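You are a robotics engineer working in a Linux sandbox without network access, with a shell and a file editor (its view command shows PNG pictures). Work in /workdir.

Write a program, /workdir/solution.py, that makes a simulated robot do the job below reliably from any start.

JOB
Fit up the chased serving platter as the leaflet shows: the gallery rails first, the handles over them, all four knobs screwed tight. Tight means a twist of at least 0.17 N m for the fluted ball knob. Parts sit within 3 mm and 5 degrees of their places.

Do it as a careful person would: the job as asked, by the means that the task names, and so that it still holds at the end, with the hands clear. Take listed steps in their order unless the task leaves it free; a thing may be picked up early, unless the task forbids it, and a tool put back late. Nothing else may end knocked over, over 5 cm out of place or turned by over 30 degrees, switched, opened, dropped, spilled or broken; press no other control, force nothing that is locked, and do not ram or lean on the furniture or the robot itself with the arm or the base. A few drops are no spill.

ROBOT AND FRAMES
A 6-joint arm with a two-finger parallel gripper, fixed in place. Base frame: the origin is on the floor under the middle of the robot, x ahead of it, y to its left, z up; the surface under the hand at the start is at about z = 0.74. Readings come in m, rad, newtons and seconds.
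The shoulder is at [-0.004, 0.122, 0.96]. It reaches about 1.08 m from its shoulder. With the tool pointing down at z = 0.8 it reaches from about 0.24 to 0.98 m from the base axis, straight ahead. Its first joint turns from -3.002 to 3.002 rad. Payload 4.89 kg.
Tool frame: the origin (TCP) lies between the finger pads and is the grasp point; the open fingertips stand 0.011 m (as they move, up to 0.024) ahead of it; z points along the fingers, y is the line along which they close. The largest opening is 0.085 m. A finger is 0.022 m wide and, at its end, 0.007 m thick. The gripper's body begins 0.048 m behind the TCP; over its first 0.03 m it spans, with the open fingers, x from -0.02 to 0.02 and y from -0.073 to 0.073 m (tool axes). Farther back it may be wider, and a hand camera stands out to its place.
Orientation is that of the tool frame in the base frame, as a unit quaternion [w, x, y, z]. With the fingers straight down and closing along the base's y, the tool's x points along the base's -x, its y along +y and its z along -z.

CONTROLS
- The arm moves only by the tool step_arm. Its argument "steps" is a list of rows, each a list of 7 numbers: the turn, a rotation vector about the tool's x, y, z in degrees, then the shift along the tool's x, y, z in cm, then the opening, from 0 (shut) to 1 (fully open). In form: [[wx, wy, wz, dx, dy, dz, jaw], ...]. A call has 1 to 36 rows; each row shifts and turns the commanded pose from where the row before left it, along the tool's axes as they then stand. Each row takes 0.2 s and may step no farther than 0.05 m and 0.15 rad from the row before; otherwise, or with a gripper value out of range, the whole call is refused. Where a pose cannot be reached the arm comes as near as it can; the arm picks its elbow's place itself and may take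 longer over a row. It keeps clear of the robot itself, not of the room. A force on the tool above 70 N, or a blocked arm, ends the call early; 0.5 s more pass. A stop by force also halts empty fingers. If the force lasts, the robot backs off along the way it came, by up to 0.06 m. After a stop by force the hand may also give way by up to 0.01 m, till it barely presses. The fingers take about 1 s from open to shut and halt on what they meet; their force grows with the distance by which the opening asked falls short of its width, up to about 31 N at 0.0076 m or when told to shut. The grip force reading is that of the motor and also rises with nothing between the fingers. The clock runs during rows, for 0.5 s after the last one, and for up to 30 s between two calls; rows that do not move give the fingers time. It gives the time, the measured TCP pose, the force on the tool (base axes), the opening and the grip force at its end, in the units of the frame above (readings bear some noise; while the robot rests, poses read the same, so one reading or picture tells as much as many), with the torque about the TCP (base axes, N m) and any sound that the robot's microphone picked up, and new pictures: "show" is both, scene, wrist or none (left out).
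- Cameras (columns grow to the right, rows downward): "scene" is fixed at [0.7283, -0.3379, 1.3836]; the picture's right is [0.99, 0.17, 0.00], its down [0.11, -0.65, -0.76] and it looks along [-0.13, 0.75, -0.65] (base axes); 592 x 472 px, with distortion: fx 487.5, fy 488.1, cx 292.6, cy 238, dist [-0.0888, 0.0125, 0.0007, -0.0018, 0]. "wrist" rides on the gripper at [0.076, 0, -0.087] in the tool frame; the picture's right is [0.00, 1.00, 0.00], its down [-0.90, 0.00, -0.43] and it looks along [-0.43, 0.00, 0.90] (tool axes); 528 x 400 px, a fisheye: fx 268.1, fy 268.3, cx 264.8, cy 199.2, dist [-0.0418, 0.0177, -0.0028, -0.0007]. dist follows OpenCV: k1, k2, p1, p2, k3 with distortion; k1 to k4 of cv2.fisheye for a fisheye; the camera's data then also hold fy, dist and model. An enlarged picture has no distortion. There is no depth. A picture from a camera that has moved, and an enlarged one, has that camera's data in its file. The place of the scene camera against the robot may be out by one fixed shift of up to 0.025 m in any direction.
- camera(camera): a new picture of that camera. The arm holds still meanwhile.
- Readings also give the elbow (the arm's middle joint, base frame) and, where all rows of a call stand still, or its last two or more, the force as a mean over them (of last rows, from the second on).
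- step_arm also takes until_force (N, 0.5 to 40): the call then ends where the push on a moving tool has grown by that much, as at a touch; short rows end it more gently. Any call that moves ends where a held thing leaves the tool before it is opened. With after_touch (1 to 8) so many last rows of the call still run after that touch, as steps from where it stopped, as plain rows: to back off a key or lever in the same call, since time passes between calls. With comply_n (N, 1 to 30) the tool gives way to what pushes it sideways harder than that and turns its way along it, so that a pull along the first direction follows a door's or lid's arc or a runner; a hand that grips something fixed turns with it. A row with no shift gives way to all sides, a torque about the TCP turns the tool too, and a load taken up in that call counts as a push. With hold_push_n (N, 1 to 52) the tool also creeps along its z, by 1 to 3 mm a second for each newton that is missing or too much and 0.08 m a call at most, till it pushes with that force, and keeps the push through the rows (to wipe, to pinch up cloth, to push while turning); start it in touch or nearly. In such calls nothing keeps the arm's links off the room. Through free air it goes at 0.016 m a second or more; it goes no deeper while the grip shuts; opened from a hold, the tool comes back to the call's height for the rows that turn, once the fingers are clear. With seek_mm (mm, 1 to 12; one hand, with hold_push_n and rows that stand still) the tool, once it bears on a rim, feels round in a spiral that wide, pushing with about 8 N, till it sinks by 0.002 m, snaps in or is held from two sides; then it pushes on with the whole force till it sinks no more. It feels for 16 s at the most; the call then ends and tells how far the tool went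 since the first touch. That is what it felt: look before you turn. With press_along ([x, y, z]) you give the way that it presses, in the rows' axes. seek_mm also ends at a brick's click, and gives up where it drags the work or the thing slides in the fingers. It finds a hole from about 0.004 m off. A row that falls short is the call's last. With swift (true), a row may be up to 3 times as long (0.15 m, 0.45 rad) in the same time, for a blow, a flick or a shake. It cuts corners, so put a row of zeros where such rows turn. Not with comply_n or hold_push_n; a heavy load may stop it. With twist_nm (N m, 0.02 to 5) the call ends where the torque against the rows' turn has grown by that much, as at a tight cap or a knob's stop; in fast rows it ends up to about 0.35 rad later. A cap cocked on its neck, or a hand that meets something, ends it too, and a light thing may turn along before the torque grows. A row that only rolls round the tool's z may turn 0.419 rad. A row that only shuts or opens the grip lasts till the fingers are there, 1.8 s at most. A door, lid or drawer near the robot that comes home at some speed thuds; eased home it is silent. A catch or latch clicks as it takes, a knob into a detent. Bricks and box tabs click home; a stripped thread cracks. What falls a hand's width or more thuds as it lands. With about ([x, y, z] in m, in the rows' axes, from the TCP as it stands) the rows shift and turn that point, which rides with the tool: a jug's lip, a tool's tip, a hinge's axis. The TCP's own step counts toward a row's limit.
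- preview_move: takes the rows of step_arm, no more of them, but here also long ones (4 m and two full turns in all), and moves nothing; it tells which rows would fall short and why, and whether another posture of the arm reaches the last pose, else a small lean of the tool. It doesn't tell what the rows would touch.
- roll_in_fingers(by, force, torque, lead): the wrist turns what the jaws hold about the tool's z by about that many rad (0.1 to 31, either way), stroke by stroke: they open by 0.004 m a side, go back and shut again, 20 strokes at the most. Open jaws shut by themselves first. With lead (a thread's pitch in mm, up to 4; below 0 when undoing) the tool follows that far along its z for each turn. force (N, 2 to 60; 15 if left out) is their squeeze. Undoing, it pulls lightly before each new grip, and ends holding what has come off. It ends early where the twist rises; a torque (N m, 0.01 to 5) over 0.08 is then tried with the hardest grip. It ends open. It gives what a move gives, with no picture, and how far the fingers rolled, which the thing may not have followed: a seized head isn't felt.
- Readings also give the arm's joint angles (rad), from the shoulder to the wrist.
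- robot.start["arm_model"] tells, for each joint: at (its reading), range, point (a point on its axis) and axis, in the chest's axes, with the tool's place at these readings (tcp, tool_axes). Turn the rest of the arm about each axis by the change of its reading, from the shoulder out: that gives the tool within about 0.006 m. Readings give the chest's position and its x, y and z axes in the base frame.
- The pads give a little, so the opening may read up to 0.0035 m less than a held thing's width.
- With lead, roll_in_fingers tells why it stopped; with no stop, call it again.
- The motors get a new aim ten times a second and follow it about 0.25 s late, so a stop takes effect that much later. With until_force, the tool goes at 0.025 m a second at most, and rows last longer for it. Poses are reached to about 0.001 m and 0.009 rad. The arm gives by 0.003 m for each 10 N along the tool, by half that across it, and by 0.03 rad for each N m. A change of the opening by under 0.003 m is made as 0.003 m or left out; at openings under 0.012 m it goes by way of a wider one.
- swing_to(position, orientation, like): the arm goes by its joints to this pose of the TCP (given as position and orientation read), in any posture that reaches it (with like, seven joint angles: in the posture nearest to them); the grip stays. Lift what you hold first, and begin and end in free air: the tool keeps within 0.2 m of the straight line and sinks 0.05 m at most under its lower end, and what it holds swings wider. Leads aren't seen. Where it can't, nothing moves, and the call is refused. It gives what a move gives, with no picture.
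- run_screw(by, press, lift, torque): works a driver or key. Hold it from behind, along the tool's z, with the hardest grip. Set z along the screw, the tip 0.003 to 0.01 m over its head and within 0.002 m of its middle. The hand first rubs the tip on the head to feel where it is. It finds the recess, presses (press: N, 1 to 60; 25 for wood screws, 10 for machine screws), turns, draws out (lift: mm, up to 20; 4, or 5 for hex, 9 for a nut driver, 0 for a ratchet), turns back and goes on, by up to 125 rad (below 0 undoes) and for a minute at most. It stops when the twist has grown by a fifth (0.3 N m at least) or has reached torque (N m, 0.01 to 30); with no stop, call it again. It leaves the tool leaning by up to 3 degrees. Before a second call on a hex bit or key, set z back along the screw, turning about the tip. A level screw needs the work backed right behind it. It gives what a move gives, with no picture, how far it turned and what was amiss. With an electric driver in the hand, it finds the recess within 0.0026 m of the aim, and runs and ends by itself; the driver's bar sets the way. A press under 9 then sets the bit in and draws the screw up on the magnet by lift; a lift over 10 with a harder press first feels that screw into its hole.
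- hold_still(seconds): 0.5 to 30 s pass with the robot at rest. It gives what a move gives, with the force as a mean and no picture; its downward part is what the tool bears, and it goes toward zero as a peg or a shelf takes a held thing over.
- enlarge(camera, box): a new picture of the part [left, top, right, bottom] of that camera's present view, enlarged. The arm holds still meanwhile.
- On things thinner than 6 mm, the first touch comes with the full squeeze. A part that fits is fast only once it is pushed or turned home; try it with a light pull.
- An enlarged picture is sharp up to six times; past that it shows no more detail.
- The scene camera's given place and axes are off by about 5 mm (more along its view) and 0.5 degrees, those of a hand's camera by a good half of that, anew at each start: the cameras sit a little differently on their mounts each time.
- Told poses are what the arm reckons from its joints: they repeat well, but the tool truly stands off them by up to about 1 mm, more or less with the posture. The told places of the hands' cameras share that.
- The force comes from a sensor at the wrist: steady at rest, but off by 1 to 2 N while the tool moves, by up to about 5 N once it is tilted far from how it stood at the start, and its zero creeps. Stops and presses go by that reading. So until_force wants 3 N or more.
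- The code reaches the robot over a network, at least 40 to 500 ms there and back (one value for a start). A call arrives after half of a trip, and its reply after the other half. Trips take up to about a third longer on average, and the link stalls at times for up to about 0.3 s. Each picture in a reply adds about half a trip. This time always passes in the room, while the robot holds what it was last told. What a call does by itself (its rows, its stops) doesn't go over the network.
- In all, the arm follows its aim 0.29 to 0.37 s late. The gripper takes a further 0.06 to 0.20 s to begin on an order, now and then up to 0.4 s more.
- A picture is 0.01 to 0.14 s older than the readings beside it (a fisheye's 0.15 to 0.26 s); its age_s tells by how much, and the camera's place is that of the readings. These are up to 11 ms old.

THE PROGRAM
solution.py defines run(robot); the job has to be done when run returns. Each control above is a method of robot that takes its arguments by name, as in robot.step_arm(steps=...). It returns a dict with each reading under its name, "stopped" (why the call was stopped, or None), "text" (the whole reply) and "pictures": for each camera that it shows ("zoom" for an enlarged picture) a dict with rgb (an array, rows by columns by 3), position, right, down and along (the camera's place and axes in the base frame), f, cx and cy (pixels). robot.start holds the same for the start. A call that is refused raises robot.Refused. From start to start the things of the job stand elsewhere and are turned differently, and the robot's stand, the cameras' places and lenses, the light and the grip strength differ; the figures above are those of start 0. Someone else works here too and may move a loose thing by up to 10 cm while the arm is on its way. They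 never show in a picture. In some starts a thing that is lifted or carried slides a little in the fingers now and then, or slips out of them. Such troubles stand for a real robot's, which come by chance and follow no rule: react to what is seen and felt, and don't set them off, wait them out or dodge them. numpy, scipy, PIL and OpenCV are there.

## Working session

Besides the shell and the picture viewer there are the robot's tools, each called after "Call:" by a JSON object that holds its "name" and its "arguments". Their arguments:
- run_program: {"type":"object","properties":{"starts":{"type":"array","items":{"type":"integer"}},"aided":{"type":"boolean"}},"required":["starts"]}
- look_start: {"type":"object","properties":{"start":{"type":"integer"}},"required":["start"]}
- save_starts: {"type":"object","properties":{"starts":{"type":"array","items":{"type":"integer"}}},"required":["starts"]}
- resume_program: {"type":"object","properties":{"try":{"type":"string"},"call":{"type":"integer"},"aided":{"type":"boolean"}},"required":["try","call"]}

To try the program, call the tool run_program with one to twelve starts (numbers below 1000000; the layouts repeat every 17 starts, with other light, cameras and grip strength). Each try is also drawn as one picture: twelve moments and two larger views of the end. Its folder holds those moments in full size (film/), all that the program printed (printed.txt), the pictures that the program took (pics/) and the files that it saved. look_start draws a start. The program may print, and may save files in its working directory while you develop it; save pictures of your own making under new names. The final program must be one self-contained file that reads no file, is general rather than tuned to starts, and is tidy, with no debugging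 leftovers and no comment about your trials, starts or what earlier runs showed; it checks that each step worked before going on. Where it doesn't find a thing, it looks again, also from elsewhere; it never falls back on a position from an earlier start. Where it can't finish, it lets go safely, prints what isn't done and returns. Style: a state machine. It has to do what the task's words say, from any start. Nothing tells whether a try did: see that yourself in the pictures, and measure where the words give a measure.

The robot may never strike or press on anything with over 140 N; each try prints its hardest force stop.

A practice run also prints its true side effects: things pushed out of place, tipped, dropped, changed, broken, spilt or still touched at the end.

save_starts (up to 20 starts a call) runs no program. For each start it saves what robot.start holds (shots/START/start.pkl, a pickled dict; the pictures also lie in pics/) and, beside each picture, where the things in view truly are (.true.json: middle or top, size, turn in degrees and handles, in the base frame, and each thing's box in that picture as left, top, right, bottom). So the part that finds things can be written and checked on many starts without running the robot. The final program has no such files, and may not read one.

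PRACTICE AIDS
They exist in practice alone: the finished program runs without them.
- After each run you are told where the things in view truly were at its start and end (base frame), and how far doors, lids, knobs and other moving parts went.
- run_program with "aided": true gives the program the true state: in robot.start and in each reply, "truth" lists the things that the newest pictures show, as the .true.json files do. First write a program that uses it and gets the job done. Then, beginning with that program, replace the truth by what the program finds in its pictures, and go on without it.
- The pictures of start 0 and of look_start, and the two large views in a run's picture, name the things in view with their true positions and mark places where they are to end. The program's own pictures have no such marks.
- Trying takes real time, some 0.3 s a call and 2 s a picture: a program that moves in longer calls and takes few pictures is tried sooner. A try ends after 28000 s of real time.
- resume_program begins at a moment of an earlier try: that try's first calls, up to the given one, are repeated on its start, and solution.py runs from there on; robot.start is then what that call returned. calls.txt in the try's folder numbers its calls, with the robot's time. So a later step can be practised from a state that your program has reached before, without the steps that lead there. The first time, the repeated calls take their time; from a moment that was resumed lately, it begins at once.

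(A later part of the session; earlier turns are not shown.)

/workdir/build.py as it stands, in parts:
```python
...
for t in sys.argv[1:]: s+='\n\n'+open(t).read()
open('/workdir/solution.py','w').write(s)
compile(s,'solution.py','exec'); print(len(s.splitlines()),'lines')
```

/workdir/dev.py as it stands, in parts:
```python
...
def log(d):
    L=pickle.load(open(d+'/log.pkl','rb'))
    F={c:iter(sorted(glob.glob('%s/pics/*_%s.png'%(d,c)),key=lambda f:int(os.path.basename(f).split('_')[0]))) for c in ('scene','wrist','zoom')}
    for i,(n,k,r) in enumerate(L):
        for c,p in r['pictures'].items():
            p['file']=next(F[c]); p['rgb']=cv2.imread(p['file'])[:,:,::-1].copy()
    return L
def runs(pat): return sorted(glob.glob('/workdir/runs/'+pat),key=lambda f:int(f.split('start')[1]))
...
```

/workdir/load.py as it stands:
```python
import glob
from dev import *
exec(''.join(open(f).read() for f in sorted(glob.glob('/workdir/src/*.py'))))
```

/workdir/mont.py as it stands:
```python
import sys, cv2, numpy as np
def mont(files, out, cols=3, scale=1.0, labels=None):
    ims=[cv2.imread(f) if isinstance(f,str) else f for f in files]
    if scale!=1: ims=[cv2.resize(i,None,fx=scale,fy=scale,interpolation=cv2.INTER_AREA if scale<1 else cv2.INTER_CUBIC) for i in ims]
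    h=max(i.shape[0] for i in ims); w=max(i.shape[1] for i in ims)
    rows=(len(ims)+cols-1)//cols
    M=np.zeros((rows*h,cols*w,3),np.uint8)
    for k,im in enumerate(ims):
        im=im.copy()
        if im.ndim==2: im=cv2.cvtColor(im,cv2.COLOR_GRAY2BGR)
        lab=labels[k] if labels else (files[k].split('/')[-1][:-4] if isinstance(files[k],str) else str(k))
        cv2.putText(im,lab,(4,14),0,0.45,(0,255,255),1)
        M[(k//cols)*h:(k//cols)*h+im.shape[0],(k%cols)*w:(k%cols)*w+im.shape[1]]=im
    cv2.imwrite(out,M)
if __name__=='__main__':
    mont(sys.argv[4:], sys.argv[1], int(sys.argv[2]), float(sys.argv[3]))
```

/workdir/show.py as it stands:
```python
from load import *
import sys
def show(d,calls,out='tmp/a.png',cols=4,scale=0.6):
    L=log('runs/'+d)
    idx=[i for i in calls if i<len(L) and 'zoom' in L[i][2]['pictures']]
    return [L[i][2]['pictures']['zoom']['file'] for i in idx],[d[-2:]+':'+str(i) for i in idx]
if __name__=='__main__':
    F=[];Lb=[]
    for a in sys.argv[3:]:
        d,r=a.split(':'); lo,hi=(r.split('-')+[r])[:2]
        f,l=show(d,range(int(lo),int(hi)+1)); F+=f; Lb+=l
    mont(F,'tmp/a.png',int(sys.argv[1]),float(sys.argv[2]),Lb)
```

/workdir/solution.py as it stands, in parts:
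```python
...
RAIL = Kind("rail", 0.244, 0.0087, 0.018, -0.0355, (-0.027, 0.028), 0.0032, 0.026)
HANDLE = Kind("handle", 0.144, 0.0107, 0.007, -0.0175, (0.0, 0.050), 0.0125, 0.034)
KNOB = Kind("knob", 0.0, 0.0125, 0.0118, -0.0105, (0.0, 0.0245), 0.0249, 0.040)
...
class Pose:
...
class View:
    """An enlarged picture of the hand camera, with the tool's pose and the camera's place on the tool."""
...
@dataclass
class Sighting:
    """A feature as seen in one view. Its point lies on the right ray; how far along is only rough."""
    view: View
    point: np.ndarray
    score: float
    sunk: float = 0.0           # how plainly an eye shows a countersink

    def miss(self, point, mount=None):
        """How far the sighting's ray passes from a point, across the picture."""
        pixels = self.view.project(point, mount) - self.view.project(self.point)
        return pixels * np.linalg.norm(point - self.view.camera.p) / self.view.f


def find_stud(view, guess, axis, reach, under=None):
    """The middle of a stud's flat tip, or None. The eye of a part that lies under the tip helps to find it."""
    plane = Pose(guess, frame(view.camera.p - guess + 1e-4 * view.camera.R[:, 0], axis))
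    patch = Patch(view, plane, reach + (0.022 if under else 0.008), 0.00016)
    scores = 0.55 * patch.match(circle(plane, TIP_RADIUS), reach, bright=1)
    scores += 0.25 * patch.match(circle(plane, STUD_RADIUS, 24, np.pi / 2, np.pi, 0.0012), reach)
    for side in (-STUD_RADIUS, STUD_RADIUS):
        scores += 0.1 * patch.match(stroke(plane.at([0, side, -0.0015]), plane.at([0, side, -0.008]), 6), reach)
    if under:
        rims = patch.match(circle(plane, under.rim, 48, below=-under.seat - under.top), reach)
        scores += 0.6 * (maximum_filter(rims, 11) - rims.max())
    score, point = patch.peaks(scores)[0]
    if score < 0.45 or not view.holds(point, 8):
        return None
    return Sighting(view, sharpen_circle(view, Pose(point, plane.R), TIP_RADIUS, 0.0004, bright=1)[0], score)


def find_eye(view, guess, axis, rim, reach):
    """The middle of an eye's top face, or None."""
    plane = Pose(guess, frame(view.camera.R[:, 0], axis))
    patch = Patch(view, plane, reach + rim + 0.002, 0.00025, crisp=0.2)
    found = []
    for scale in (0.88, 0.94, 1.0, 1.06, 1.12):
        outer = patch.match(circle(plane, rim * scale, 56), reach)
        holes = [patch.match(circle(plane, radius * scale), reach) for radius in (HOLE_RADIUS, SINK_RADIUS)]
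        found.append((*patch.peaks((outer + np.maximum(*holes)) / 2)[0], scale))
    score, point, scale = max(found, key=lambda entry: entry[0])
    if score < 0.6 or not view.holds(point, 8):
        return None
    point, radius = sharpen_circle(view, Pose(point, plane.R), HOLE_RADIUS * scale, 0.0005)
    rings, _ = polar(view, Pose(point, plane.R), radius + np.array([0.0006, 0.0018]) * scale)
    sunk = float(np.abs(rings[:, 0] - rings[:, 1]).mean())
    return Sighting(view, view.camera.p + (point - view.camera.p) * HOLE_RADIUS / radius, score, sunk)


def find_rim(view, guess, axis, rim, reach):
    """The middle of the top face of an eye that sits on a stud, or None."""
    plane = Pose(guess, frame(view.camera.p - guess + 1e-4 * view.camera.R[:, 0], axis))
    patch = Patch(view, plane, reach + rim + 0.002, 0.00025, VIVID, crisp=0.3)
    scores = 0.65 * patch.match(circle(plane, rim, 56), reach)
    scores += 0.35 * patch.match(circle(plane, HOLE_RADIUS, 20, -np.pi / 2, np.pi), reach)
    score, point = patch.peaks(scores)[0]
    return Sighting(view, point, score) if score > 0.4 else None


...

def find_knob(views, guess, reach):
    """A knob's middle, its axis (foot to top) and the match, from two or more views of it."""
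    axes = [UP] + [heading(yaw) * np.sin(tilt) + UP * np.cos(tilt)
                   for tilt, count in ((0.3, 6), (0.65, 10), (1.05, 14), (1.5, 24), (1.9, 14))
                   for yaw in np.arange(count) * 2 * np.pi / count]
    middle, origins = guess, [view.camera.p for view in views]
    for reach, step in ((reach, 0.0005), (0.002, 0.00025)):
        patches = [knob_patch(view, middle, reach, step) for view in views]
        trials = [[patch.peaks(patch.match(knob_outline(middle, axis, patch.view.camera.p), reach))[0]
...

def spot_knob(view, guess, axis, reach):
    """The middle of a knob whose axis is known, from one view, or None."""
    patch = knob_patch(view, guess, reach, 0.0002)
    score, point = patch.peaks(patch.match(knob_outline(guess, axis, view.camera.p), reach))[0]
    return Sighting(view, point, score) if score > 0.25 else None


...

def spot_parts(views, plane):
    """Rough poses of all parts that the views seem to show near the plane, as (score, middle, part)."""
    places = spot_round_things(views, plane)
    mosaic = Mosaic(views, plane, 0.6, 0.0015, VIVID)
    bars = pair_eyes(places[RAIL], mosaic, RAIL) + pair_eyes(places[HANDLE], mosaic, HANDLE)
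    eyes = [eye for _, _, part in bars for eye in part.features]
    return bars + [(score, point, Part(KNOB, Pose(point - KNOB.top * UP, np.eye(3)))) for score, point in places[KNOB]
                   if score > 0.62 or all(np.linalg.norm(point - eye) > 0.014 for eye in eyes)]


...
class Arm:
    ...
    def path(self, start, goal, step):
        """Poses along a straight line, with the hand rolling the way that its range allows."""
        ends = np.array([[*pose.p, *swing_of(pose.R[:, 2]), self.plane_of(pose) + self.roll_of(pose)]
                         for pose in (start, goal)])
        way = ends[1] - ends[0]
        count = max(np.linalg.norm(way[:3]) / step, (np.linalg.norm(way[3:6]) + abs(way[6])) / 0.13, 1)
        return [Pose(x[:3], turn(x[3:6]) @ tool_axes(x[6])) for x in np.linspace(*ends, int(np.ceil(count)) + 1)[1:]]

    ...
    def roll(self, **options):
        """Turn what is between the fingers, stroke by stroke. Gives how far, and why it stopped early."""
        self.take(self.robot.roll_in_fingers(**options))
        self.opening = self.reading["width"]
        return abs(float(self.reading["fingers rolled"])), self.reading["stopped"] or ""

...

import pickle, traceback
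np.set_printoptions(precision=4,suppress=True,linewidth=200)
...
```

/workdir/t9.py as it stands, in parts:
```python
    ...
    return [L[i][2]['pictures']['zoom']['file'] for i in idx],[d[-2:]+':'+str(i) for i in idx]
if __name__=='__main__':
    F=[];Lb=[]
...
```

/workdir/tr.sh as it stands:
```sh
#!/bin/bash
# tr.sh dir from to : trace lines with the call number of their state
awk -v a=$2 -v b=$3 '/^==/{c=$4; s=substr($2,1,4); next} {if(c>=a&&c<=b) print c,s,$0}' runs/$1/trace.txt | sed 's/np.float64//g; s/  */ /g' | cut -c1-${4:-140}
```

View /workdir/tmp/a.png

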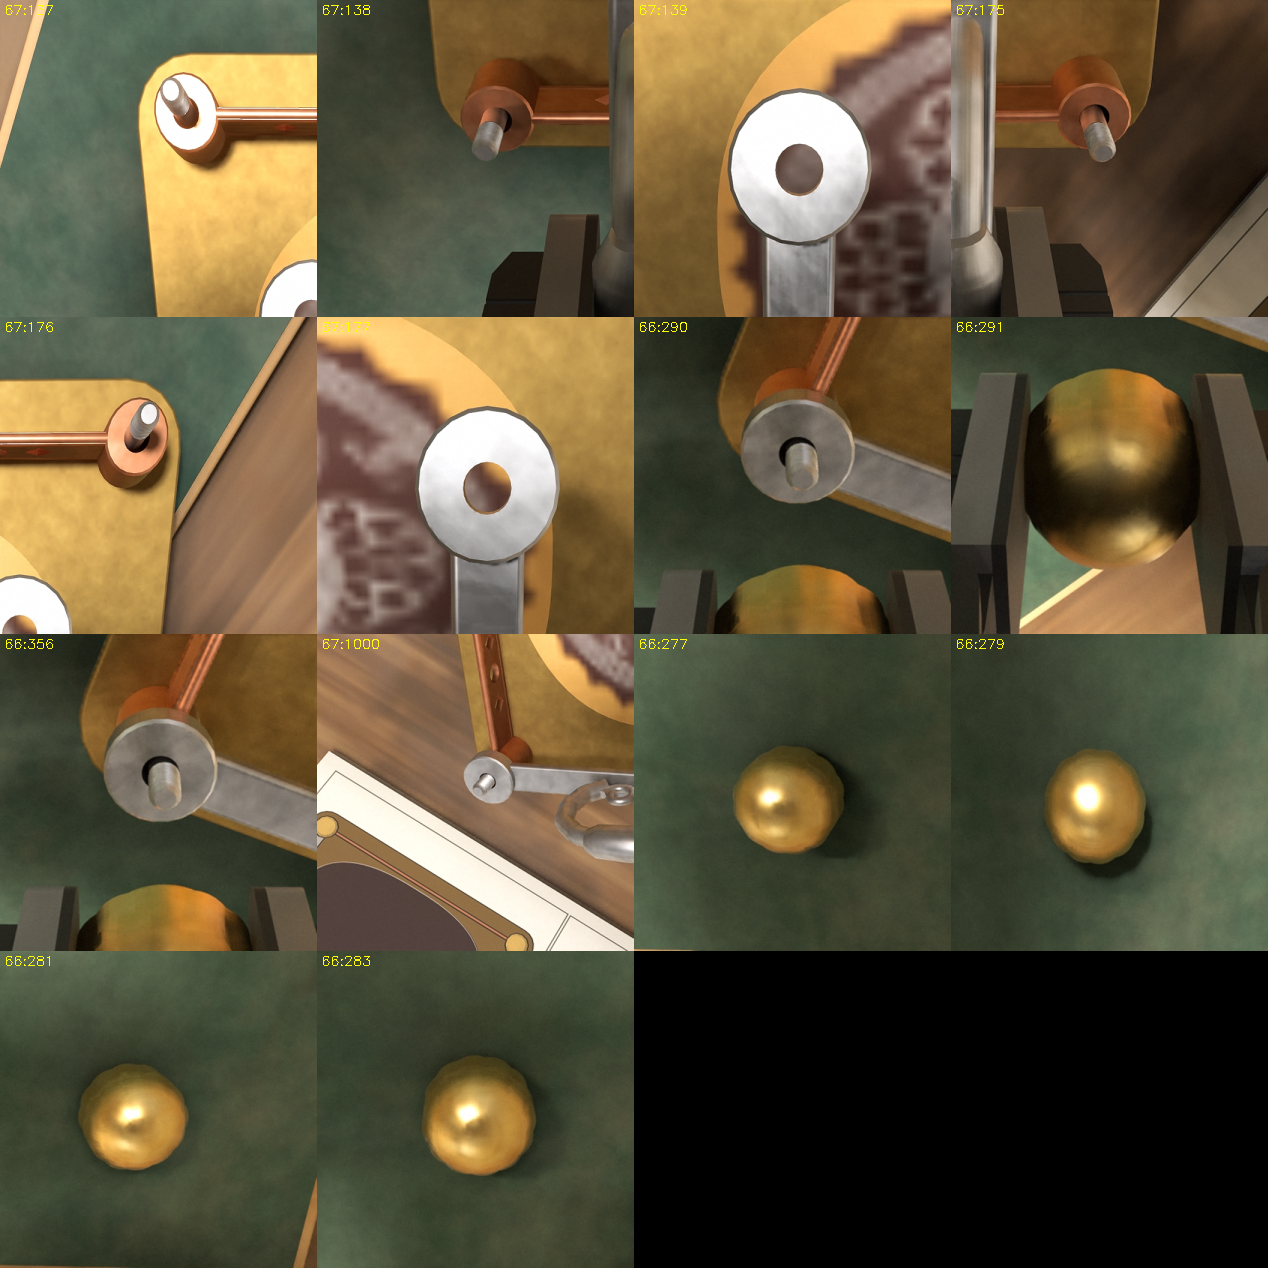

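```bash
cd /workdir && cat > replay.py <<'E'
"""replay.py DIR : replays a try with its own solution.py and saves the arguments of the finders to DIR/finds.pkl"""
import sys,os,types
from dev import *
def replay(d,names=('find_stud','find_rim','find_eye','spot_knob','find_knob','spot_parts')):
    L=log(d); src=open(d+'/solution.py').read().split('import pickle, traceback')[0]
    m=types.ModuleType('sol'); sys.modules['sol']=m; G=m.__dict__; exec(src,G)
    G['trace']=lambda *a:None; G['LIMIT']=int(open(d+'/solution.py').read().split('LIMIT=')[-1].split()[0])
    files={id(p['rgb']):(p['file'],i) for i,(n,k,r) in enumerate(L) for p in r['pictures'].values()}
    class R:
        start=L[0][2]; log=[0]
        class Refused(Exception): pass
        def __getattr__(s,n):
            def f(**k):
                e=L[len(s.log)]; s.log.append(0); assert e[0]==n,(len(s.log),n,e[0]); return e[2]
            return f
    def pack(x):
        t=type(x).__name__
        if t=='View': return ('View',files[id(x.rgb)],x.f,x.centre,pack(x.tool),pack(x.mount))
        if t=='Pose': return ('Pose',x.p,x.R)
        if t=='Kind': return ('Kind',x.name)
        if t=='list': return [pack(y) for y in x]
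        return x
    out=[]
    def wrap(n):
        f=G[n]
        def g(*a):
            r=f(*a); fr=sys._getframe(1)
            while fr.f_code.co_name.startswith('<'): fr=fr.f_back
            out.append((n,fr.f_code.co_name,len(R.log),[pack(x) for x in a],(r.point,r.score) if type(r).__name__=='Sighting' else r if n=='find_knob' else None)); return r
        G[n]=g
    for n in names: wrap(n)
    try: G['run'](R())
    except (AssertionError,IndexError) as e: print(d,'diverged',e)
    pickle.dump(out,open(d+'/finds.pkl','wb')); print(d,len(out))
if __name__=='__main__': replay(sys.argv[1])
E
cat >> load.py <<'E'
def trace(*a): pass
def unpack(x):
    if isinstance(x,tuple) and x and isinstance(x[0],str):
        if x[0]=='View': return View(cv2.imread(x[1][0])[:,:,::-1].copy(),x[2],x[3],unpack(x[4]),unpack(x[5]))
        if x[0]=='Pose': return Pose(x[1],x[2])
        if x[0]=='Kind': return {'rail':RAIL,'handle':HANDLE,'knob':KNOB}[x[1]]
    if isinstance(x,list): return [unpack(y) for y in x]
    return x
def finds(pat,name):
    for d in runs(pat):
        if os.path.exists(d+'/finds.pkl'):
            for e in pickle.load(open(d+'/finds.pkl','rb')):
                if e[0]==name: yield (int(d.split('start')[1]),)+e[1:]
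E
(ls -d /workdir/runs/011_* | OMP_NUM_THREADS=1 xargs -P2 -n1 python3 replay.py > tmp/replay.txt 2>&1 &) ; for s in 66 52 64; do echo "--$s"; grep -h "^entry\|^knob on\|^pull\|^first\|^check\|nothing\|TROUB" runs/011_start$s/trace.txt | tail -n +9 | head -$((s==52?22:12)) | sed 's/  */ /g' | cut -c1-110; done
```

```text
--66
check 1 1 [0.51] [0.67 0.38 0. ] [ 0. -0. -0.01]
entry [ 1. 0.1 -0.6] [-0.05 0.17 0.07] [0.7, 0.5, -1.1]
knob on True 0.8049 [0.7, -0.4, -0.9]
check 1 1 [0.57] [ 0. 0.02 -0. ] [ 0. -0. -0.]
entry [-0.31 -0.3 0.3 ] [ 0.12 -0.39 -0.05] [1.0, -0.1, -0.1]
knob on False 3.8013 [-0.4, 0.1, 1.7]
first turn 4.4026 None [1.5, 2.6, 3.1] [0.04, 0.09, 0.04]
pull 1.595 4.4035 [1.8, 2.0, -1.7] [2.14, 2.15, -1.75]
check 0 1 [None] [0. 0. 0.] [0. 0. 0.]
check 0 1 [None] [0. 0. 0.] [0. 0. 0.]
check 0 1 [None] [0. 0. 0.] [0. 0. 0.]
check 0 1 [None] [0. 0. 0.] [0. 0. 0.]
--52
check 1 1 [0.97] [ 0.31 -0.69 0. ] [0. 0. 0.02]
entry [0.26 0.4 0.17] [ 0.21 0.38 -0.12] [0.7, -0.1, -0.5]
knob on True 1.8332 [0.4, -0.3, -0.2]
first turn 0.4755 None [-3.6, -4.3, 3.4] [-0.01, 0.14, 0.01]
pull 0.4412 -0.0788 [-0.2, -0.8, -0.9] [-0.18, -0.77, -0.57]
check 1 1 [0.97] [ 0.62 -0.32 -0.01] [ 0. -0. 0.02]
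entry [ 0.98 0.03 -0.55] [-0.1 0.01 -0.03] [0.3, -0.5, -0.9]
knob on True 0.6626 [0.0, -0.4, -0.5]
check 1 1 [0.98] [ 0.3 -0.03 -0.01] [ 0. -0. 0.01]
entry [ 0.14 -0.02 -0.14] [0.35 0.06 0.11] [0.4, -0.2, -0.9]
knob on True 0.2356 [0.3, 0.5, -0.4]
check 1 1 [0.97] [-0.05 -0.1 0. ] [-0. 0. -0.]
entry [-0.11 0.46 0.49] [ 0.06 -0.05 0.2 ] [0.7, -0.6, -0.6]
knob on True 0.6143 [0.1, -0.6, 0.2]
check 1 1 [0.97] [ 0.03 0.16 -0. ] [ 0. -0. -0.]
entry [-0.69 -0.19 -0.49] [ 0.04 0.29 -0.27] [0.4, -0.5, -0.8]
knob on True 1.1211 [0.1, -0.5, -0.8]
check 1 1 [0.98] [ 0.4 0.07 -0.01] [ 0. -0. 0.01]
entry [-0.33 -0.44 -0.5 ] [-0.04 0.13 0.09] [0.2, -0.1, -0.2]
knob on True 0.6098 [0.2, -0.2, 0.3]
check 1 1 [0.97] [ 0.05 0.19 -0. ] [ 0. -0. -0.]
entry [-0. -0.39 -0.5 ] [-0.02 -0.1 0.09] [0.5, -0.1, -0.4]
--64
check 1 1 [0.97] [ 0.9 -0.06 0. ] [0. 0. 0.03]
entry [ 0.68 -0.32 0.64] [ 0.39 0.04 -0.09] [-0.5, 0.6, 0.7]
knob on True 1.3604 [-0.4, 0.3, 0.6]
check 1 1 [0.96] [ 0.02 -0. 0. ] [0. 0. 0.]
entry [-0.38 0.2 0.54] [-0.32 0.18 -0.09] [-1.5, -0.2, 0.2]
knob on False 4.5595 [-0.7, -0.7, 2.0]
first turn 4.9618 None [-1.7, -2.2, 3.4] [-0.15, -0.09, 0.03]
pull -0.2017 4.0647 [-1.1, -1.7, 0.4] [-0.98, -1.88, 0.3]
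check 1 1 [0.97] [ 0.08 -0.41 0. ] [-0. 0. 0.01]
entry [ 0.59 0.31 -0.59] [ 0.03 0.07 -0.12] [-0.7, 1.5, -0.3]
knob on True 0.9923 [-1.1, 0.8, 0.5]
check 1 1 [0.97] [-0.15 -0.15 -0. ] [-0. 0. 0.01]
```

```bash
cd /workdir && ./tr.sh 011_start66 230 262 | grep "roll"; grep -h "^roll" runs/011_*/trace.txt | sed 's/.*\] *[-0-9.]* [-0-9.]* *//' | sort | uniq -c; grep "== START" runs/011_start55/trace.txt runs/011_start56/trace.txt; for s in 59 64 62 63 53; do echo "--$s"; grep -B4 -A3 "TROUB" runs/011_start$s/trace.txt | grep -v "^==" | sed 's/np.float64//g; s/  */ /g' | cut -c1-130; done; echo; for s in 51 52 53 55 56 59 62 63 64; do echo $s $(grep "^==" runs/011_start$s/trace.txt | awk '{print substr($2,1,2)}' | tr -d '\n' | sed 's/CHLOGRAL/ */g; s/SLIN/s/g; s/STSCIN/k/g'); done
```

```text
258 SCRE roll 2.8 4 [-0.3158 0.7955 1.007 ] 0.4 0.14 the twist at the wrist rose to the torque asked for
    180 
      1 it turns too hard, or the strokes slip, at about 0.26 N m
      2 the grip shut on nothing
     36 the twist at the wrist rose to the torque asked for
runs/011_start55/trace.txt:== START_THREAD 315.0 235
runs/011_start55/trace.txt:== START_THREAD 616.6 288
runs/011_start55/trace.txt:== START_THREAD 628.0 296
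runs/011_start55/trace.txt:== START_THREAD 929.7 350
runs/011_start55/trace.txt:== START_THREAD 1230.4 403
runs/011_start56/trace.txt:== START_THREAD 345.8 261
runs/011_start56/trace.txt:== START_THREAD 654.3 313
runs/011_start56/trace.txt:== START_THREAD 953.3 366
runs/011_start56/trace.txt:== START_THREAD 1260.6 418
--59
glimpse (0.64, [0.77, -0.19], (-0.2)) 0.0405
grip 0.0244 34.9 [0.1, 0.8, 1.0] [ 0.12 0.18 24.62] True 0
glimpse (0.52, [0.86, 0.05], (-0.1)) 0.0244
TROUBLE the knob does not come up [ 0.572 -0.1852 0.8252]
[('k', 0.82, [0.573, -0.185]), ('k', 0.81, [0.348, -0.654]), ('k', 0.55, [0.691, -0.272]), ('k', 0.44, [0.426, -0.369])]
--
knob 0.69 [ 0.5731 -0.1855 0.7618] [ 0.0768 -0.0302 0.9966] [-0.09 -0.98 1.79]
glimpse (0.63, [1.16, 0.0], (-0.2)) 0.04
grip 0.0 27.0 [-0.1, 0.2, 0.9] [ 0.61 0.59 24.01] True 0
TROUBLE the fingers missed the knob [ 0.5734 -0.1864 0.774 ]
[('k', 0.82, [0.609, -0.241]), ('k', 0.78, [0.348, -0.654])]
--64
--62
knob 0.61 [0.4557 0.8286 0.7614] [0.0598 0.0462 0.9971] [-6.56 -1.65 1.38]
glimpse (0.69, [-0.56, -0.72], (0.1)) 0.0405
grip 0.0 21.1 [0.3, 0.1, 0.4] [ 0.16 -0.47 24.12] True 0
TROUBLE the fingers missed the knob [0.4554 0.8289 0.7739]
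[('k', 0.81, [0.418, 0.765]), ('k', 0.77, [0.824, 0.512]), ('k', 0.65, [0.711, 0.372]), ('k', 0.6, [0.523, 0.579]), ('k', 0.59, [0
--63
--53

51 BESUIN pics runs shots pics runs shots pics runs shots pics runs shots *k *k *kCHLOGRPULOGRALSTALkCH
52 BESUIN pics runs shots pics runs shots pics runs shots pics runs shots *k *STALSTPULOGRALSTALSTPULOGRALSTALSTPULOGRALSTALk *k *kSUINCHLOGRPULOGRPULOGRALSTPULOGRALSTALSTPULOGRALSTALSTPULOGRALSTALSTPULOGRALSTALSTPULOGRALPULOGRALSTPULOGR
53 BESUIN pics runs shots pics runs shots *SLALPULOGRALs pics runs shots *k *PULOGRALkCHLOGRPULOGRALPULOGRALkCHLOGRPULOGRALkCH
55 BESUIN *sCHLO *SLALs pics runs shots pics runs shots *k *STALk *k *kCH
56 BESUIN *sSUIN pics runs shots pics runs shots pics runs shots *k *k *k *kCH
59 BESUIN pics runs shots pics runs shots pics runs shots pics runs shots *k *kCHLOGRRESUINCHLOGRRESUIN *STALkCHLOGRPULOGRALkCH
62 BESUIN pics runs shots pics runs shots pics runs shots pics runs shots *k *kCHLOGRRESUIN *kCHLOGRPULOGRALkCH
63 BESUIN pics runs shots pics runs shots pics runs shots pics runs shots *k *STALSTPULOGRALk *kCHLOGRPULOGRALkCH
64 BESUIN pics runs shots pics runs shots pics runs shots pics runs shots *STALk *STALSTPULOGRALkCHLOGRPULOGRALkCHLOGRPULOGRALkCH
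```

```bash
cd /workdir && grep -l "on nothing" runs/011_*/trace.txt; ./tr.sh 011_start52 484 500 | grep -v glimpse | head -12; ./tr.sh 011_start52 500 600 | grep "knob 0\|grip\|\[(" | head; grep -B7 "on nothing" runs/011_start6*/trace.txt runs/011_start5[^2]*/trace.txt| cut -c1-140; python3 show.py 6 0.4 011_start52:536-580; cat tmp/replay.txt
```

```text
runs/011_start52/trace.txt
runs/011_start67/trace.txt
486 STAR knob on True 1.6985 [-0.2, -0.1, 0.0]
486 STAR first turn 1.198 None [0.5, -0.4, 0.8] [0.02, 0.07, 0.02]
486 STAR pull -0.1006 -0.7235 [0.5, -0.2, -0.6] [0.45, -0.05, -0.53]
490 SCRE roll 0.5 1 [ 1.1 -0.6 1.88] 0.3 0.45 the grip shut on nothing
494 INSP platter 5 6 [0.6352 0.4118 0.794 ] [1.58 1.9 ] -145.2498 None
494 INSP on seat 1 [0.26, None] [[-0.0, -0.5, 0.1]]
506 SURV [('h', 0.49, [0.743, 0.474]), ('k', 0.71, [0.723, 0.559]), ('k', 0.66, [0.797, 0.429]), ('k', 0.6, [0.779, 0.448]), ('k', 0.55, [0.
550 LOCA knob 0.54 [0.7267 0.5569 0.7552] [ 0.473 -0.2386 0.8481] [ 3.88 -1.76 -4.75]
558 GRAS grip 0.0264 28.6 [-0.2, 0.1, 0.8] [-0.07 -0.64 25.26] False 5
568 LOCA knob 0.59 [0.5337 0.5374 0.765 ] [ 0.5117 -0.3392 0.7893] [-0.26 -0.28 0.57]
576 GRAS grip 0.0243 28.4 [0.4, -0.2, 0.5] [-5.87 -0.9 23.53] False 11
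586 LOCA knob 0.61 [0.5311 0.5383 0.7653] [ 0.0805 -0.0269 0.9964] [-1.29 0.12 -0.19]
594 GRAS grip 0.0243 28.7 [0.5, -0.2, 0.9] [ 0.37 0.31 23.85] True 0
runs/011_start67/trace.txt-glimpse (0.52, [0.79, 0.54], np.float64(0.1)) 0.0249
runs/011_start67/trace.txt-entry [ 0.8  -0.43 -0.07] [ 0.23 -0.05  0.03] [0.2, -2.0, -1.1]
runs/011_start67/trace.txt-== START_THREAD 1679.1 937
runs/011_start67/trace.txt-knob on True 1.972 [-0.4, -2.5, 0.1]
runs/011_start67/trace.txt-first turn 1.2738 None [-1.2, -3.6, 1.2] [0.26, 0.1, -0.02]
runs/011_start67/trace.txt-pull 0.3009 -0.4276 [0.7, -1.4, -1.4] [0.38, -1.6, -1.31]
runs/011_start67/trace.txt-== SCREW 1689.3 941
runs/011_start67/trace.txt:roll 0.5 1 [ 1.15 -0.61  0.39] 0.7 0.58 the grip shut on nothing
The platter is fitted up.
/workdir/runs/011_start51 237
```

View /workdir/tmp/a.png

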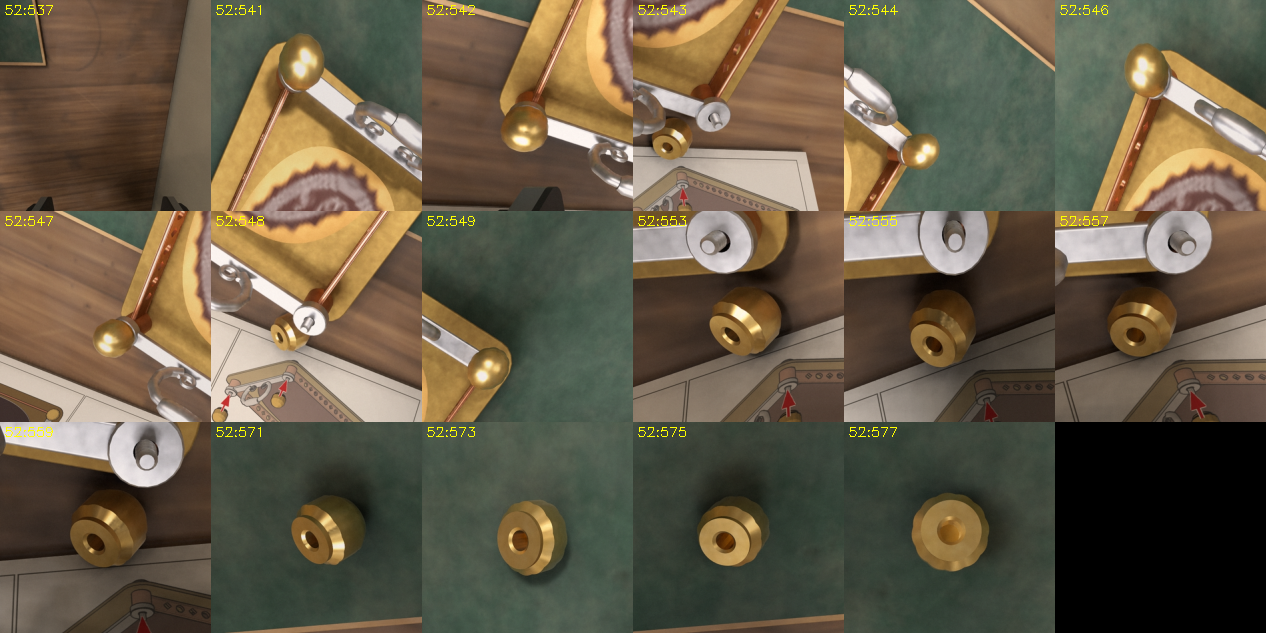

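```bash
cd /workdir && cat > exp1.py <<'E'
import numpy as np
from scipy.spatial.transform import Rotation
np.set_printoptions(precision=1,suppress=True,linewidth=200)
def run(robot):
    S={'r':robot.start}
    P=lambda: np.array(S['r']['position']); R=lambda: Rotation.from_quat(np.roll(S['r']['orientation'],-1)).as_matrix()
    F=lambda: np.array(S['r'].get('mean force') or S['r']['ft_force'])
    p0=P(); R0=R()
    def go(d,n=1,still=0,**k):
        d=(R0.T@np.array(d,float))/10/n
        S['r']=robot.step_arm(steps=[[0,0,0,*map(float,d),0.0]]*n+[[0]*7]*still,**k); return S['r']['stopped']
    def to(x):
        for _ in range(3):
            e=np.array(x)-1e3*(P()-p0)
            if np.abs(e).max()<0.6: break
            go(np.round(e),still=1)
    go([0,0,0],still=3); f0=F(); print('p0',1e3*p0)
    for dx,dy in [(0,0),(1,0),(2,0),(-1,0),(-2,0),(0,1),(0,2),(0,-1),(0,-2),(1,1),(-1,1),(-1,-1),(1,-1)]:
        to([dx,dy,0]); to([dx,dy,-3]); a=1e3*(P()-p0); out=[]
        for k in range(5):
            go([0,0,-1],still=3); f=F()-f0
            out.append('%.1f:(%.1f %.1f %.1f)'%(-1e3*(P()-p0)[2]-5,*f))
            if f[2]>6 or f[2]<-2: break
        print(a[:2],' '.join(out[1:]))
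        st=go([0,0,k+4],n=k+4,until_force=6)
        if st:
            print('  stuck',F()-f0)
            S['r']=robot.step_arm(steps=[[0,0,-20,0,0,-0.01,0.0]]*8); st=go([0,0,6],n=6,until_force=6); print('  after',st)
            S['r']=robot.step_arm(steps=[[0,0,20,0,0,0,0.0]]*8)
E
cp exp1.py solution.py
```

```text
(no output)
```

Call:
{"name": "resume_program", "arguments": {"try": "011_start55", "call": 234}}

```text
start 55: the program ran to its end; ended at 496 s after 116 calls; force stops 0; side effects: st nut0 is still touched; picture: runs/012_start55/film.png
truly, at the start (base frame, m): chased serving platter middle [0.665, 0.428, 0.775], turned -47.0 degrees; pierced gallery rail middle [0.542, 0.566, 0.759], turned -147.0 degrees; arched scroll handle middle [0.473, 0.605, 0.775], turned -47.0 degrees; pierced gallery rail middle [0.896, 0.354, 0.759], turned -45.0 degrees; arched scroll handle middle [0.917, 0.163, 0.775], turned 41.0 degrees; fluted ball knob middle [0.477, 0.681, 0.762], turned 140.0 degrees; fluted ball knob middle [0.39, 0.691, 0.762], turned -64.0 degrees; fluted ball knob middle [0.774, 0.239, 0.762], turned 101.0 degrees; fluted ball knob middle [0.65, 0.245, 0.762], turned 13.0 degrees; green felt board middle [0.65, 0.415, 0.745], turned -47.0 degrees
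truly, at the end (base frame, m): chased serving platter middle [0.665, 0.429, 0.775], turned -47.0 degrees; pierced gallery rail middle [0.613, 0.381, 0.773], turned 133.0 degrees; arched scroll handle middle [0.748, 0.34, 0.807], turned -47.0 degrees; pierced gallery rail middle [0.718, 0.479, 0.773], turned -47.0 degrees; arched scroll handle middle [0.582, 0.519, 0.807], turned 133.0 degrees; fluted ball knob middle [0.53, 0.469, 0.816], turned 134.0 degrees; fluted ball knob middle [0.391, 0.691, 0.762], turned -64.0 degrees; fluted ball knob middle [0.774, 0.239, 0.762], turned 101.0 degrees; fluted ball knob middle [0.65, 0.245, 0.762], turned 13.0 degrees; green felt board middle [0.65, 0.415, 0.745], turned -47.0 degrees; leaflet middle [0.88, 0.66, 0.873], turned -57.0 degrees
p0 [530.5 469.3 828.8]
[0.  0.1] -0.7:(0.0 0.0 0.1) 0.6:(0.0 -0.2 0.4) 1.9:(0.0 -0.1 0.8) 2.2:(-0.8 0.3 3.1)
[1.3 0.4] -0.1:(0.3 -0.2 0.6) 0.9:(0.1 -0.2 1.1) 1.2:(-0.6 -0.4 3.4) 1.3:(-1.4 -0.4 5.5)
[2.5 0.3] 0.2:(-0.2 -0.3 0.1) 0.3:(-0.3 -0.3 2.7) 0.4:(-0.4 -0.5 5.2) 0.4:(-0.6 -0.6 5.8)
[-1.6 -0.4] -0.2:(0.0 -0.3 0.2) 0.8:(0.3 -0.3 0.4) 1.8:(0.6 0.2 0.7) 3.1:(0.9 0.9 2.2)
[-1.8  0.2] 0.6:(0.5 -0.0 0.1) 0.9:(0.5 -0.0 0.1) 2.3:(0.4 0.1 0.2) 3.0:(0.5 -0.1 0.2)
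[0.5 0.7] 0.0:(0.6 -0.2 0.3) 0.7:(0.1 -0.6 1.5) 1.0:(-0.5 -0.8 3.0) 1.3:(-1.2 -1.3 5.1)
[0.1 2.1] 0.2:(0.3 -0.1 0.5) 0.4:(0.2 -0.2 3.2) 0.4:(-0.1 -0.3 5.9) 0.4:(-0.6 -0.5 8.1)
[-0.5 -1. ] -0.7:(0.6 -0.2 0.5) 0.7:(0.6 -0.0 0.2) 1.5:(0.1 0.2 1.8) 2.0:(-0.2 0.5 3.3)
[ 0.4 -1.6] 0.2:(0.4 -0.2 0.8) 0.2:(0.2 -0.4 3.4) 0.2:(0.2 -0.3 3.9) 0.2:(-0.2 -0.7 6.1)
[1. 1.] -0.2:(0.8 -0.5 0.2) 0.3:(0.7 -0.3 2.4) 0.3:(0.2 -0.6 5.5) 0.3:(-0.1 -0.8 7.5)
[-0.8  1.3] 0.5:(0.7 -0.2 0.2) 0.5:(0.7 -0.2 0.1) 1.5:(0.5 -0.3 0.7) 1.9:(0.1 -1.1 2.8)
[-0.7 -0.8] 0.2:(0.6 -0.4 0.2) 1.5:(0.5 -0.4 0.4) 1.4:(0.4 -0.3 0.5) 2.0:(-0.5 0.0 3.0)
[ 0.4 -0.6] 0.6:(0.6 -0.2 0.2) 0.6:(0.5 -0.5 0.3) 1.1:(-0.6 -0.3 2.1) 1.6:(-1.5 -0.2 4.3)
```

```bash
cd /workdir && cat tmp/replay.txt | grep -c runs; cat > t11.py <<'E'
import re,glob,numpy as np
np.set_printoptions(precision=2,suppress=True,linewidth=200)
for f in sorted(glob.glob('runs/011_*/trace.txt')):
    T=open(f).read().replace('np.float64','').split('\n'); rows={'k':[],'r':[],'h':[]}
    for i,l in enumerate(T):
        if l.startswith('grip') and ' True ' in l and T[i+1].startswith('glimpse ('):
            w=float(l.split()[1]); g=lambda s:[float(x) for x in re.findall(r'\[(.*?)\]',s)[0].split(',')]
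            j=i-1 if T[i-1].startswith('glimpse') else i-2
            nxt=[x for x in T[i+2:i+6] if x.startswith('glimpse (')]
            d=np.subtract(g(nxt[0]),g(T[i+1])) if nxt else [0,0]
            rows['k' if w>0.02 else 'h' if w>0.008 else 'r'].append(g(T[j])+g(T[i+1])+list(np.abs(d)))
    print(f[14:16],*[f'{k} {np.mean(v,0)[:4]} d{np.max(v,0)[4:]}' for k,v in rows.items() if v and k!='h'], np.mean(rows['h'],0)[2:4] if rows['h'] else '',np.max(rows['h'],0)[4:] if rows['h'] else '')
E
python3 t11.py
```

```text
12
51 k [-0.24 -1.01  0.07  0.16] d[0.27 0.08] r [-0.62 -0.58 -0.75  0.24] d[0.02 0.16] [ 0.76 -1.11] [0.01 0.15]
52 k [ 0.63 -0.14  1.02 -0.08] d[1.13 0.53] r [0.59 0.18 1.17 0.18] d[0.05 0.07] [0.46 0.05] [0.01 0.12]
53 k [-0.45  0.18 -0.39 -0.03] d[7.01 0.81] r [-0.35  0.08 -0.53  0.1 ] d[0.13 0.03] [-0.45 -0.06] [0.02 0.18]
55 k [ 0.1   0.08  0.16 -0.06] d[0.56 0.14] r [-0.42 -0.43 -0.33  0.52] d[0.1  0.07] [-0.39 -0.64] [0.01 0.18]
56 k [ 0.11  1.14  0.81 -0.2 ] d[0.14 0.21] r [-0.26  0.71 -0.24 -0.37] d[0.03 0.12] [ 0.73 -0.03] [0.03 0.18]
59 k [ 0.64 -0.27  0.89  0.09] d[0.71 0.14] r [ 0.6  -0.07  0.34  0.17] d[0.09 0.12] [ 0.21 -0.49] [0.02 0.14]
61 r [-0.61 -0.49 -0.41  0.37] d[0.   0.07]  
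62 k [-0.73 -0.18 -0.69  0.06] d[0.28 0.18] r [ 0.02  0.23 -0.21 -0.46] d[0.04 0.14] [-0.98 -0.62] [0.08 0.15]
63 k [ 1.16 -0.64  1.05 -0.39] d[0.39 0.2 ] r [-0.03 -0.58 -0.2   0.32] d[0.02 0.11] [ 0.88 -0.34] [0.02 0.09]
64 k [ 0.86 -0.49  0.56  0.05] d[0.29 0.11] r [ 0.17 -0.33 -0.04  0.29] d[0.09 0.06] [ 0.02 -0.43] [0.03 0.06]
66 k [-0.22  0.65 -0.17  0.11] d[0.65 0.21] r [-1.06  0.21 -1.23 -0.2 ] d[0.02 0.1 ] [0.29 0.79] [0.01 0.24]
67 k [1.05 0.63 0.86 0.51] d[0.13 0.1 ] r [-0.03  0.35 -0.03  0.15] d[0.03 0.07] [0.59 0.87] [0.02 0.15]
```

```bash
cd /workdir && ls && wc -l src/* && cat build.py && cat src/10_base.py
```

```text
build.py
dev.py
exp1.py
head0.py
head1.py
head2.py
load.py
mont.py
pics
rec.py
replay.py
runs
shots
show.py
solution.py
src
start0
t1.py
t10.py
t11.py
t2.py
t3.py
t4.py
t5.py
t6.py
t7.py
t8.py
t9.py
tail_survey.py
tmp
tr.sh
vis0.py
  174 src/10_base.py
  255 src/30_fine.py
   65 src/35_knob.py
   85 src/36_coarse.py
  217 src/40_robot.py
  125 src/50_inspect.py
   68 src/60_plan.py
  372 src/70_job.py
 1361 total
import glob,sys
s=''.join(open(f).read() for f in sorted(glob.glob('/workdir/src/*.py')))
if len(sys.argv)==1:
    s=''.join(l for l in s.splitlines(True) if not l.rstrip().endswith('#dbg'))
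    s=s.replace('touched = arm.feel','arm.feel')
for t in sys.argv[1:]: s+='\n\n'+open(t).read()
open('/workdir/solution.py','w').write(s)
compile(s,'solution.py','exec'); print(len(s.splitlines()),'lines')
"""Fit up the serving platter: two gallery rails, two handles over them, four knobs screwed tight.

The hand camera finds and measures everything; the scene camera only tells where the felt board is.
The job is run by a state machine (class Job) that checks each step before it goes on.
All lengths are in metres, all angles in radians, all places in the base frame.
"""
from collections import Counter
from dataclasses import dataclass
from enum import Enum, auto

import cv2
import numpy as np
from scipy.ndimage import map_coordinates, maximum_filter
from scipy.optimize import least_squares, minimize
from scipy.spatial import cKDTree
from scipy.spatial.transform import Rotation

# ---------------------------------------------------------------- the kit

TABLE_Z = 0.74
BOARD_SIZE = np.array([0.30, 0.76])
BOARD_THICK = 0.010
PLATE_SIZE = np.array([0.28, 0.18])
STUDS = np.array([[1, 1, 0], [-1, 1, 0], [-1, -1, 0], [1, -1, 0]]) * [0.122, 0.072, 0]
STUD_HEIGHT = 0.0355            # from the plate's top to a stud's tip
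PLATTER_HEIGHT = 0.0495         # from its feet to a stud's tip
STUD_RADIUS = 0.003
TIP_RADIUS = 0.002              # the flat end of a stud
HOLE_RADIUS = 0.0036            # the hole of an eye, seen from above
SINK_RADIUS = 0.0046            # the same hole from below, where it is countersunk
KNOB_PROFILE = np.array([[9.1, 0.0], [11.9, 4.4], [12.5, 12.9], [11.0, 18.0], [6.7, 22.0], [3.9, 23.6]]) / 1000

UP = np.array([0.0, 0.0, 1.0])


@dataclass(frozen=True)
class Kind:
    """A kind of part. Its origin is the middle of its foot, its x runs from eye to eye and its z is up."""
    name: str
    span: float                 # from eye to eye
    rim: float                  # the radius of an eye, or of a knob
    top: float                  # the height of an eye's top face, or of a knob's middle
    seat: float                 # the height of its foot above the studs' tips, once fitted
    hold: tuple                 # where the TCP is when it is held, as (x, z)
    width: float                # what the fingers read on it
    opening: float              # the opening with which it is taken


RAIL = Kind("rail", 0.244, 0.0087, 0.018, -0.0355, (-0.027, 0.028), 0.0032, 0.026)
HANDLE = Kind("handle", 0.144, 0.0107, 0.007, -0.0175, (0.0, 0.050), 0.0125, 0.034)
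KNOB = Kind("knob", 0.0, 0.0125, 0.0118, -0.0105, (0.0, 0.0245), 0.0249, 0.040)


# ---------------------------------------------------------------- geometry

def unit(v):
    return v / np.linalg.norm(v, axis=-1, keepdims=True)


def wrap(angle, period=2 * np.pi):
    return (angle + period / 2) % period - period / 2


def heading(yaw):
    return np.array([np.cos(yaw), np.sin(yaw), 0.0])


def bearing(v):
    return float(np.arctan2(v[1], v[0]))


def turn(rotvec):
    return Rotation.from_rotvec(rotvec).as_matrix()


def rotvec_of(matrix):
    return Rotation.from_matrix(matrix).as_rotvec()


def angle_between(a, b):
    return float(np.arccos(np.clip(unit(a) @ unit(b), -1, 1)))


def frame(x, z):
    """Axes (as columns) with the given z, and x as near to the given one as that allows."""
    z = unit(np.asarray(z, float))
    x = unit(x - z * (x @ z))
    return np.column_stack([x, np.cross(z, x), z])


def tool_axes(yaw, lean=0.0):
    """Fingers down, the camera behind them as seen along yaw; lean swings the fingertips ahead."""
    return frame(-heading(yaw), heading(yaw) * np.sin(lean) - UP * np.cos(lean))


@dataclass
class Pose:
    p: np.ndarray
    R: np.ndarray

    def __mul__(self, other):
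        return Pose(self.at(other.p), self.R @ other.R)

    def at(self, local):
        return self.p + np.asarray(local) @ self.R.T

    def local(self, points):
        return (np.asarray(points) - self.p) @ self.R

    def inverse(self):
        return Pose(-self.p @ self.R, self.R.T)

    def shifted(self, by):
        return Pose(self.p + by, self.R)

    def nudged(self, six):
        """Shifted by six[:3] and turned by six[3:], both in the pose's own axes."""
        return self * Pose(np.asarray(six[:3], float), turn(six[3:]))

    def swung(self, rotvec, pivot):
        return Pose(pivot + turn(rotvec) @ (self.p - pivot), turn(rotvec) @ self.R)

    def near(self, other, distance, angle):
        return (np.linalg.norm(self.p - other.p) <= distance
                and np.linalg.norm(rotvec_of(self.R.T @ other.R)) <= angle)


@dataclass
class Part:
    kind: Kind
    pose: Pose

    @property
    def features(self):
        """The middles of its eyes' top faces, or a knob's middle."""
        ends = (-0.5, 0.5) if self.kind.span else (0.0,)
        return self.pose.at([[end * self.kind.span, 0, self.kind.top] for end in ends])

    @property
    def model(self):
        return self.pose.local(self.features)

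    @property
    def tilt(self):
        return angle_between(self.pose.R[:, 2], UP)

    def points(self):
        """Points spread over it, to keep clear of."""
        kind = self.kind
        if kind is KNOB:
            return np.vstack([circle(self.pose, radius, 12, below=-height) for radius, height in KNOB_PROFILE])
        ends = [np.array([[-0.5, 0, 0], [0.5, 0, 0]]) * kind.span + height * UP for height in (0.0, kind.top)]
        points = [circle(Pose(end, np.eye(3)), kind.rim, 12) for pair in ends for end in pair]
        points += [stroke(*pair, 30) for pair in ends]
        if kind is HANDLE:
            points.append(ARCH)
        return self.pose.at(np.vstack(points))


ARCH = np.array([[0.036 * np.cos(a), 0, 0.027 + 0.023 * np.sin(a)] for a in np.linspace(-0.9, np.pi + 0.9, 20)])


@dataclass
class Seat:
    """Where a part belongs, in the platter's axes, and on which studs."""
    kind: Kind
    studs: tuple
    filled: bool = False

    def part(self, platter):
        """The part as it lies once it is fitted."""
        tips = STUDS[list(self.studs)]
        along = tips[-1] - tips[0] if self.kind.span else np.array([1.0, 0, 0])
        return Part(self.kind, platter * Pose(tips.mean(0) + self.kind.seat * UP, frame(along, UP)))
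```

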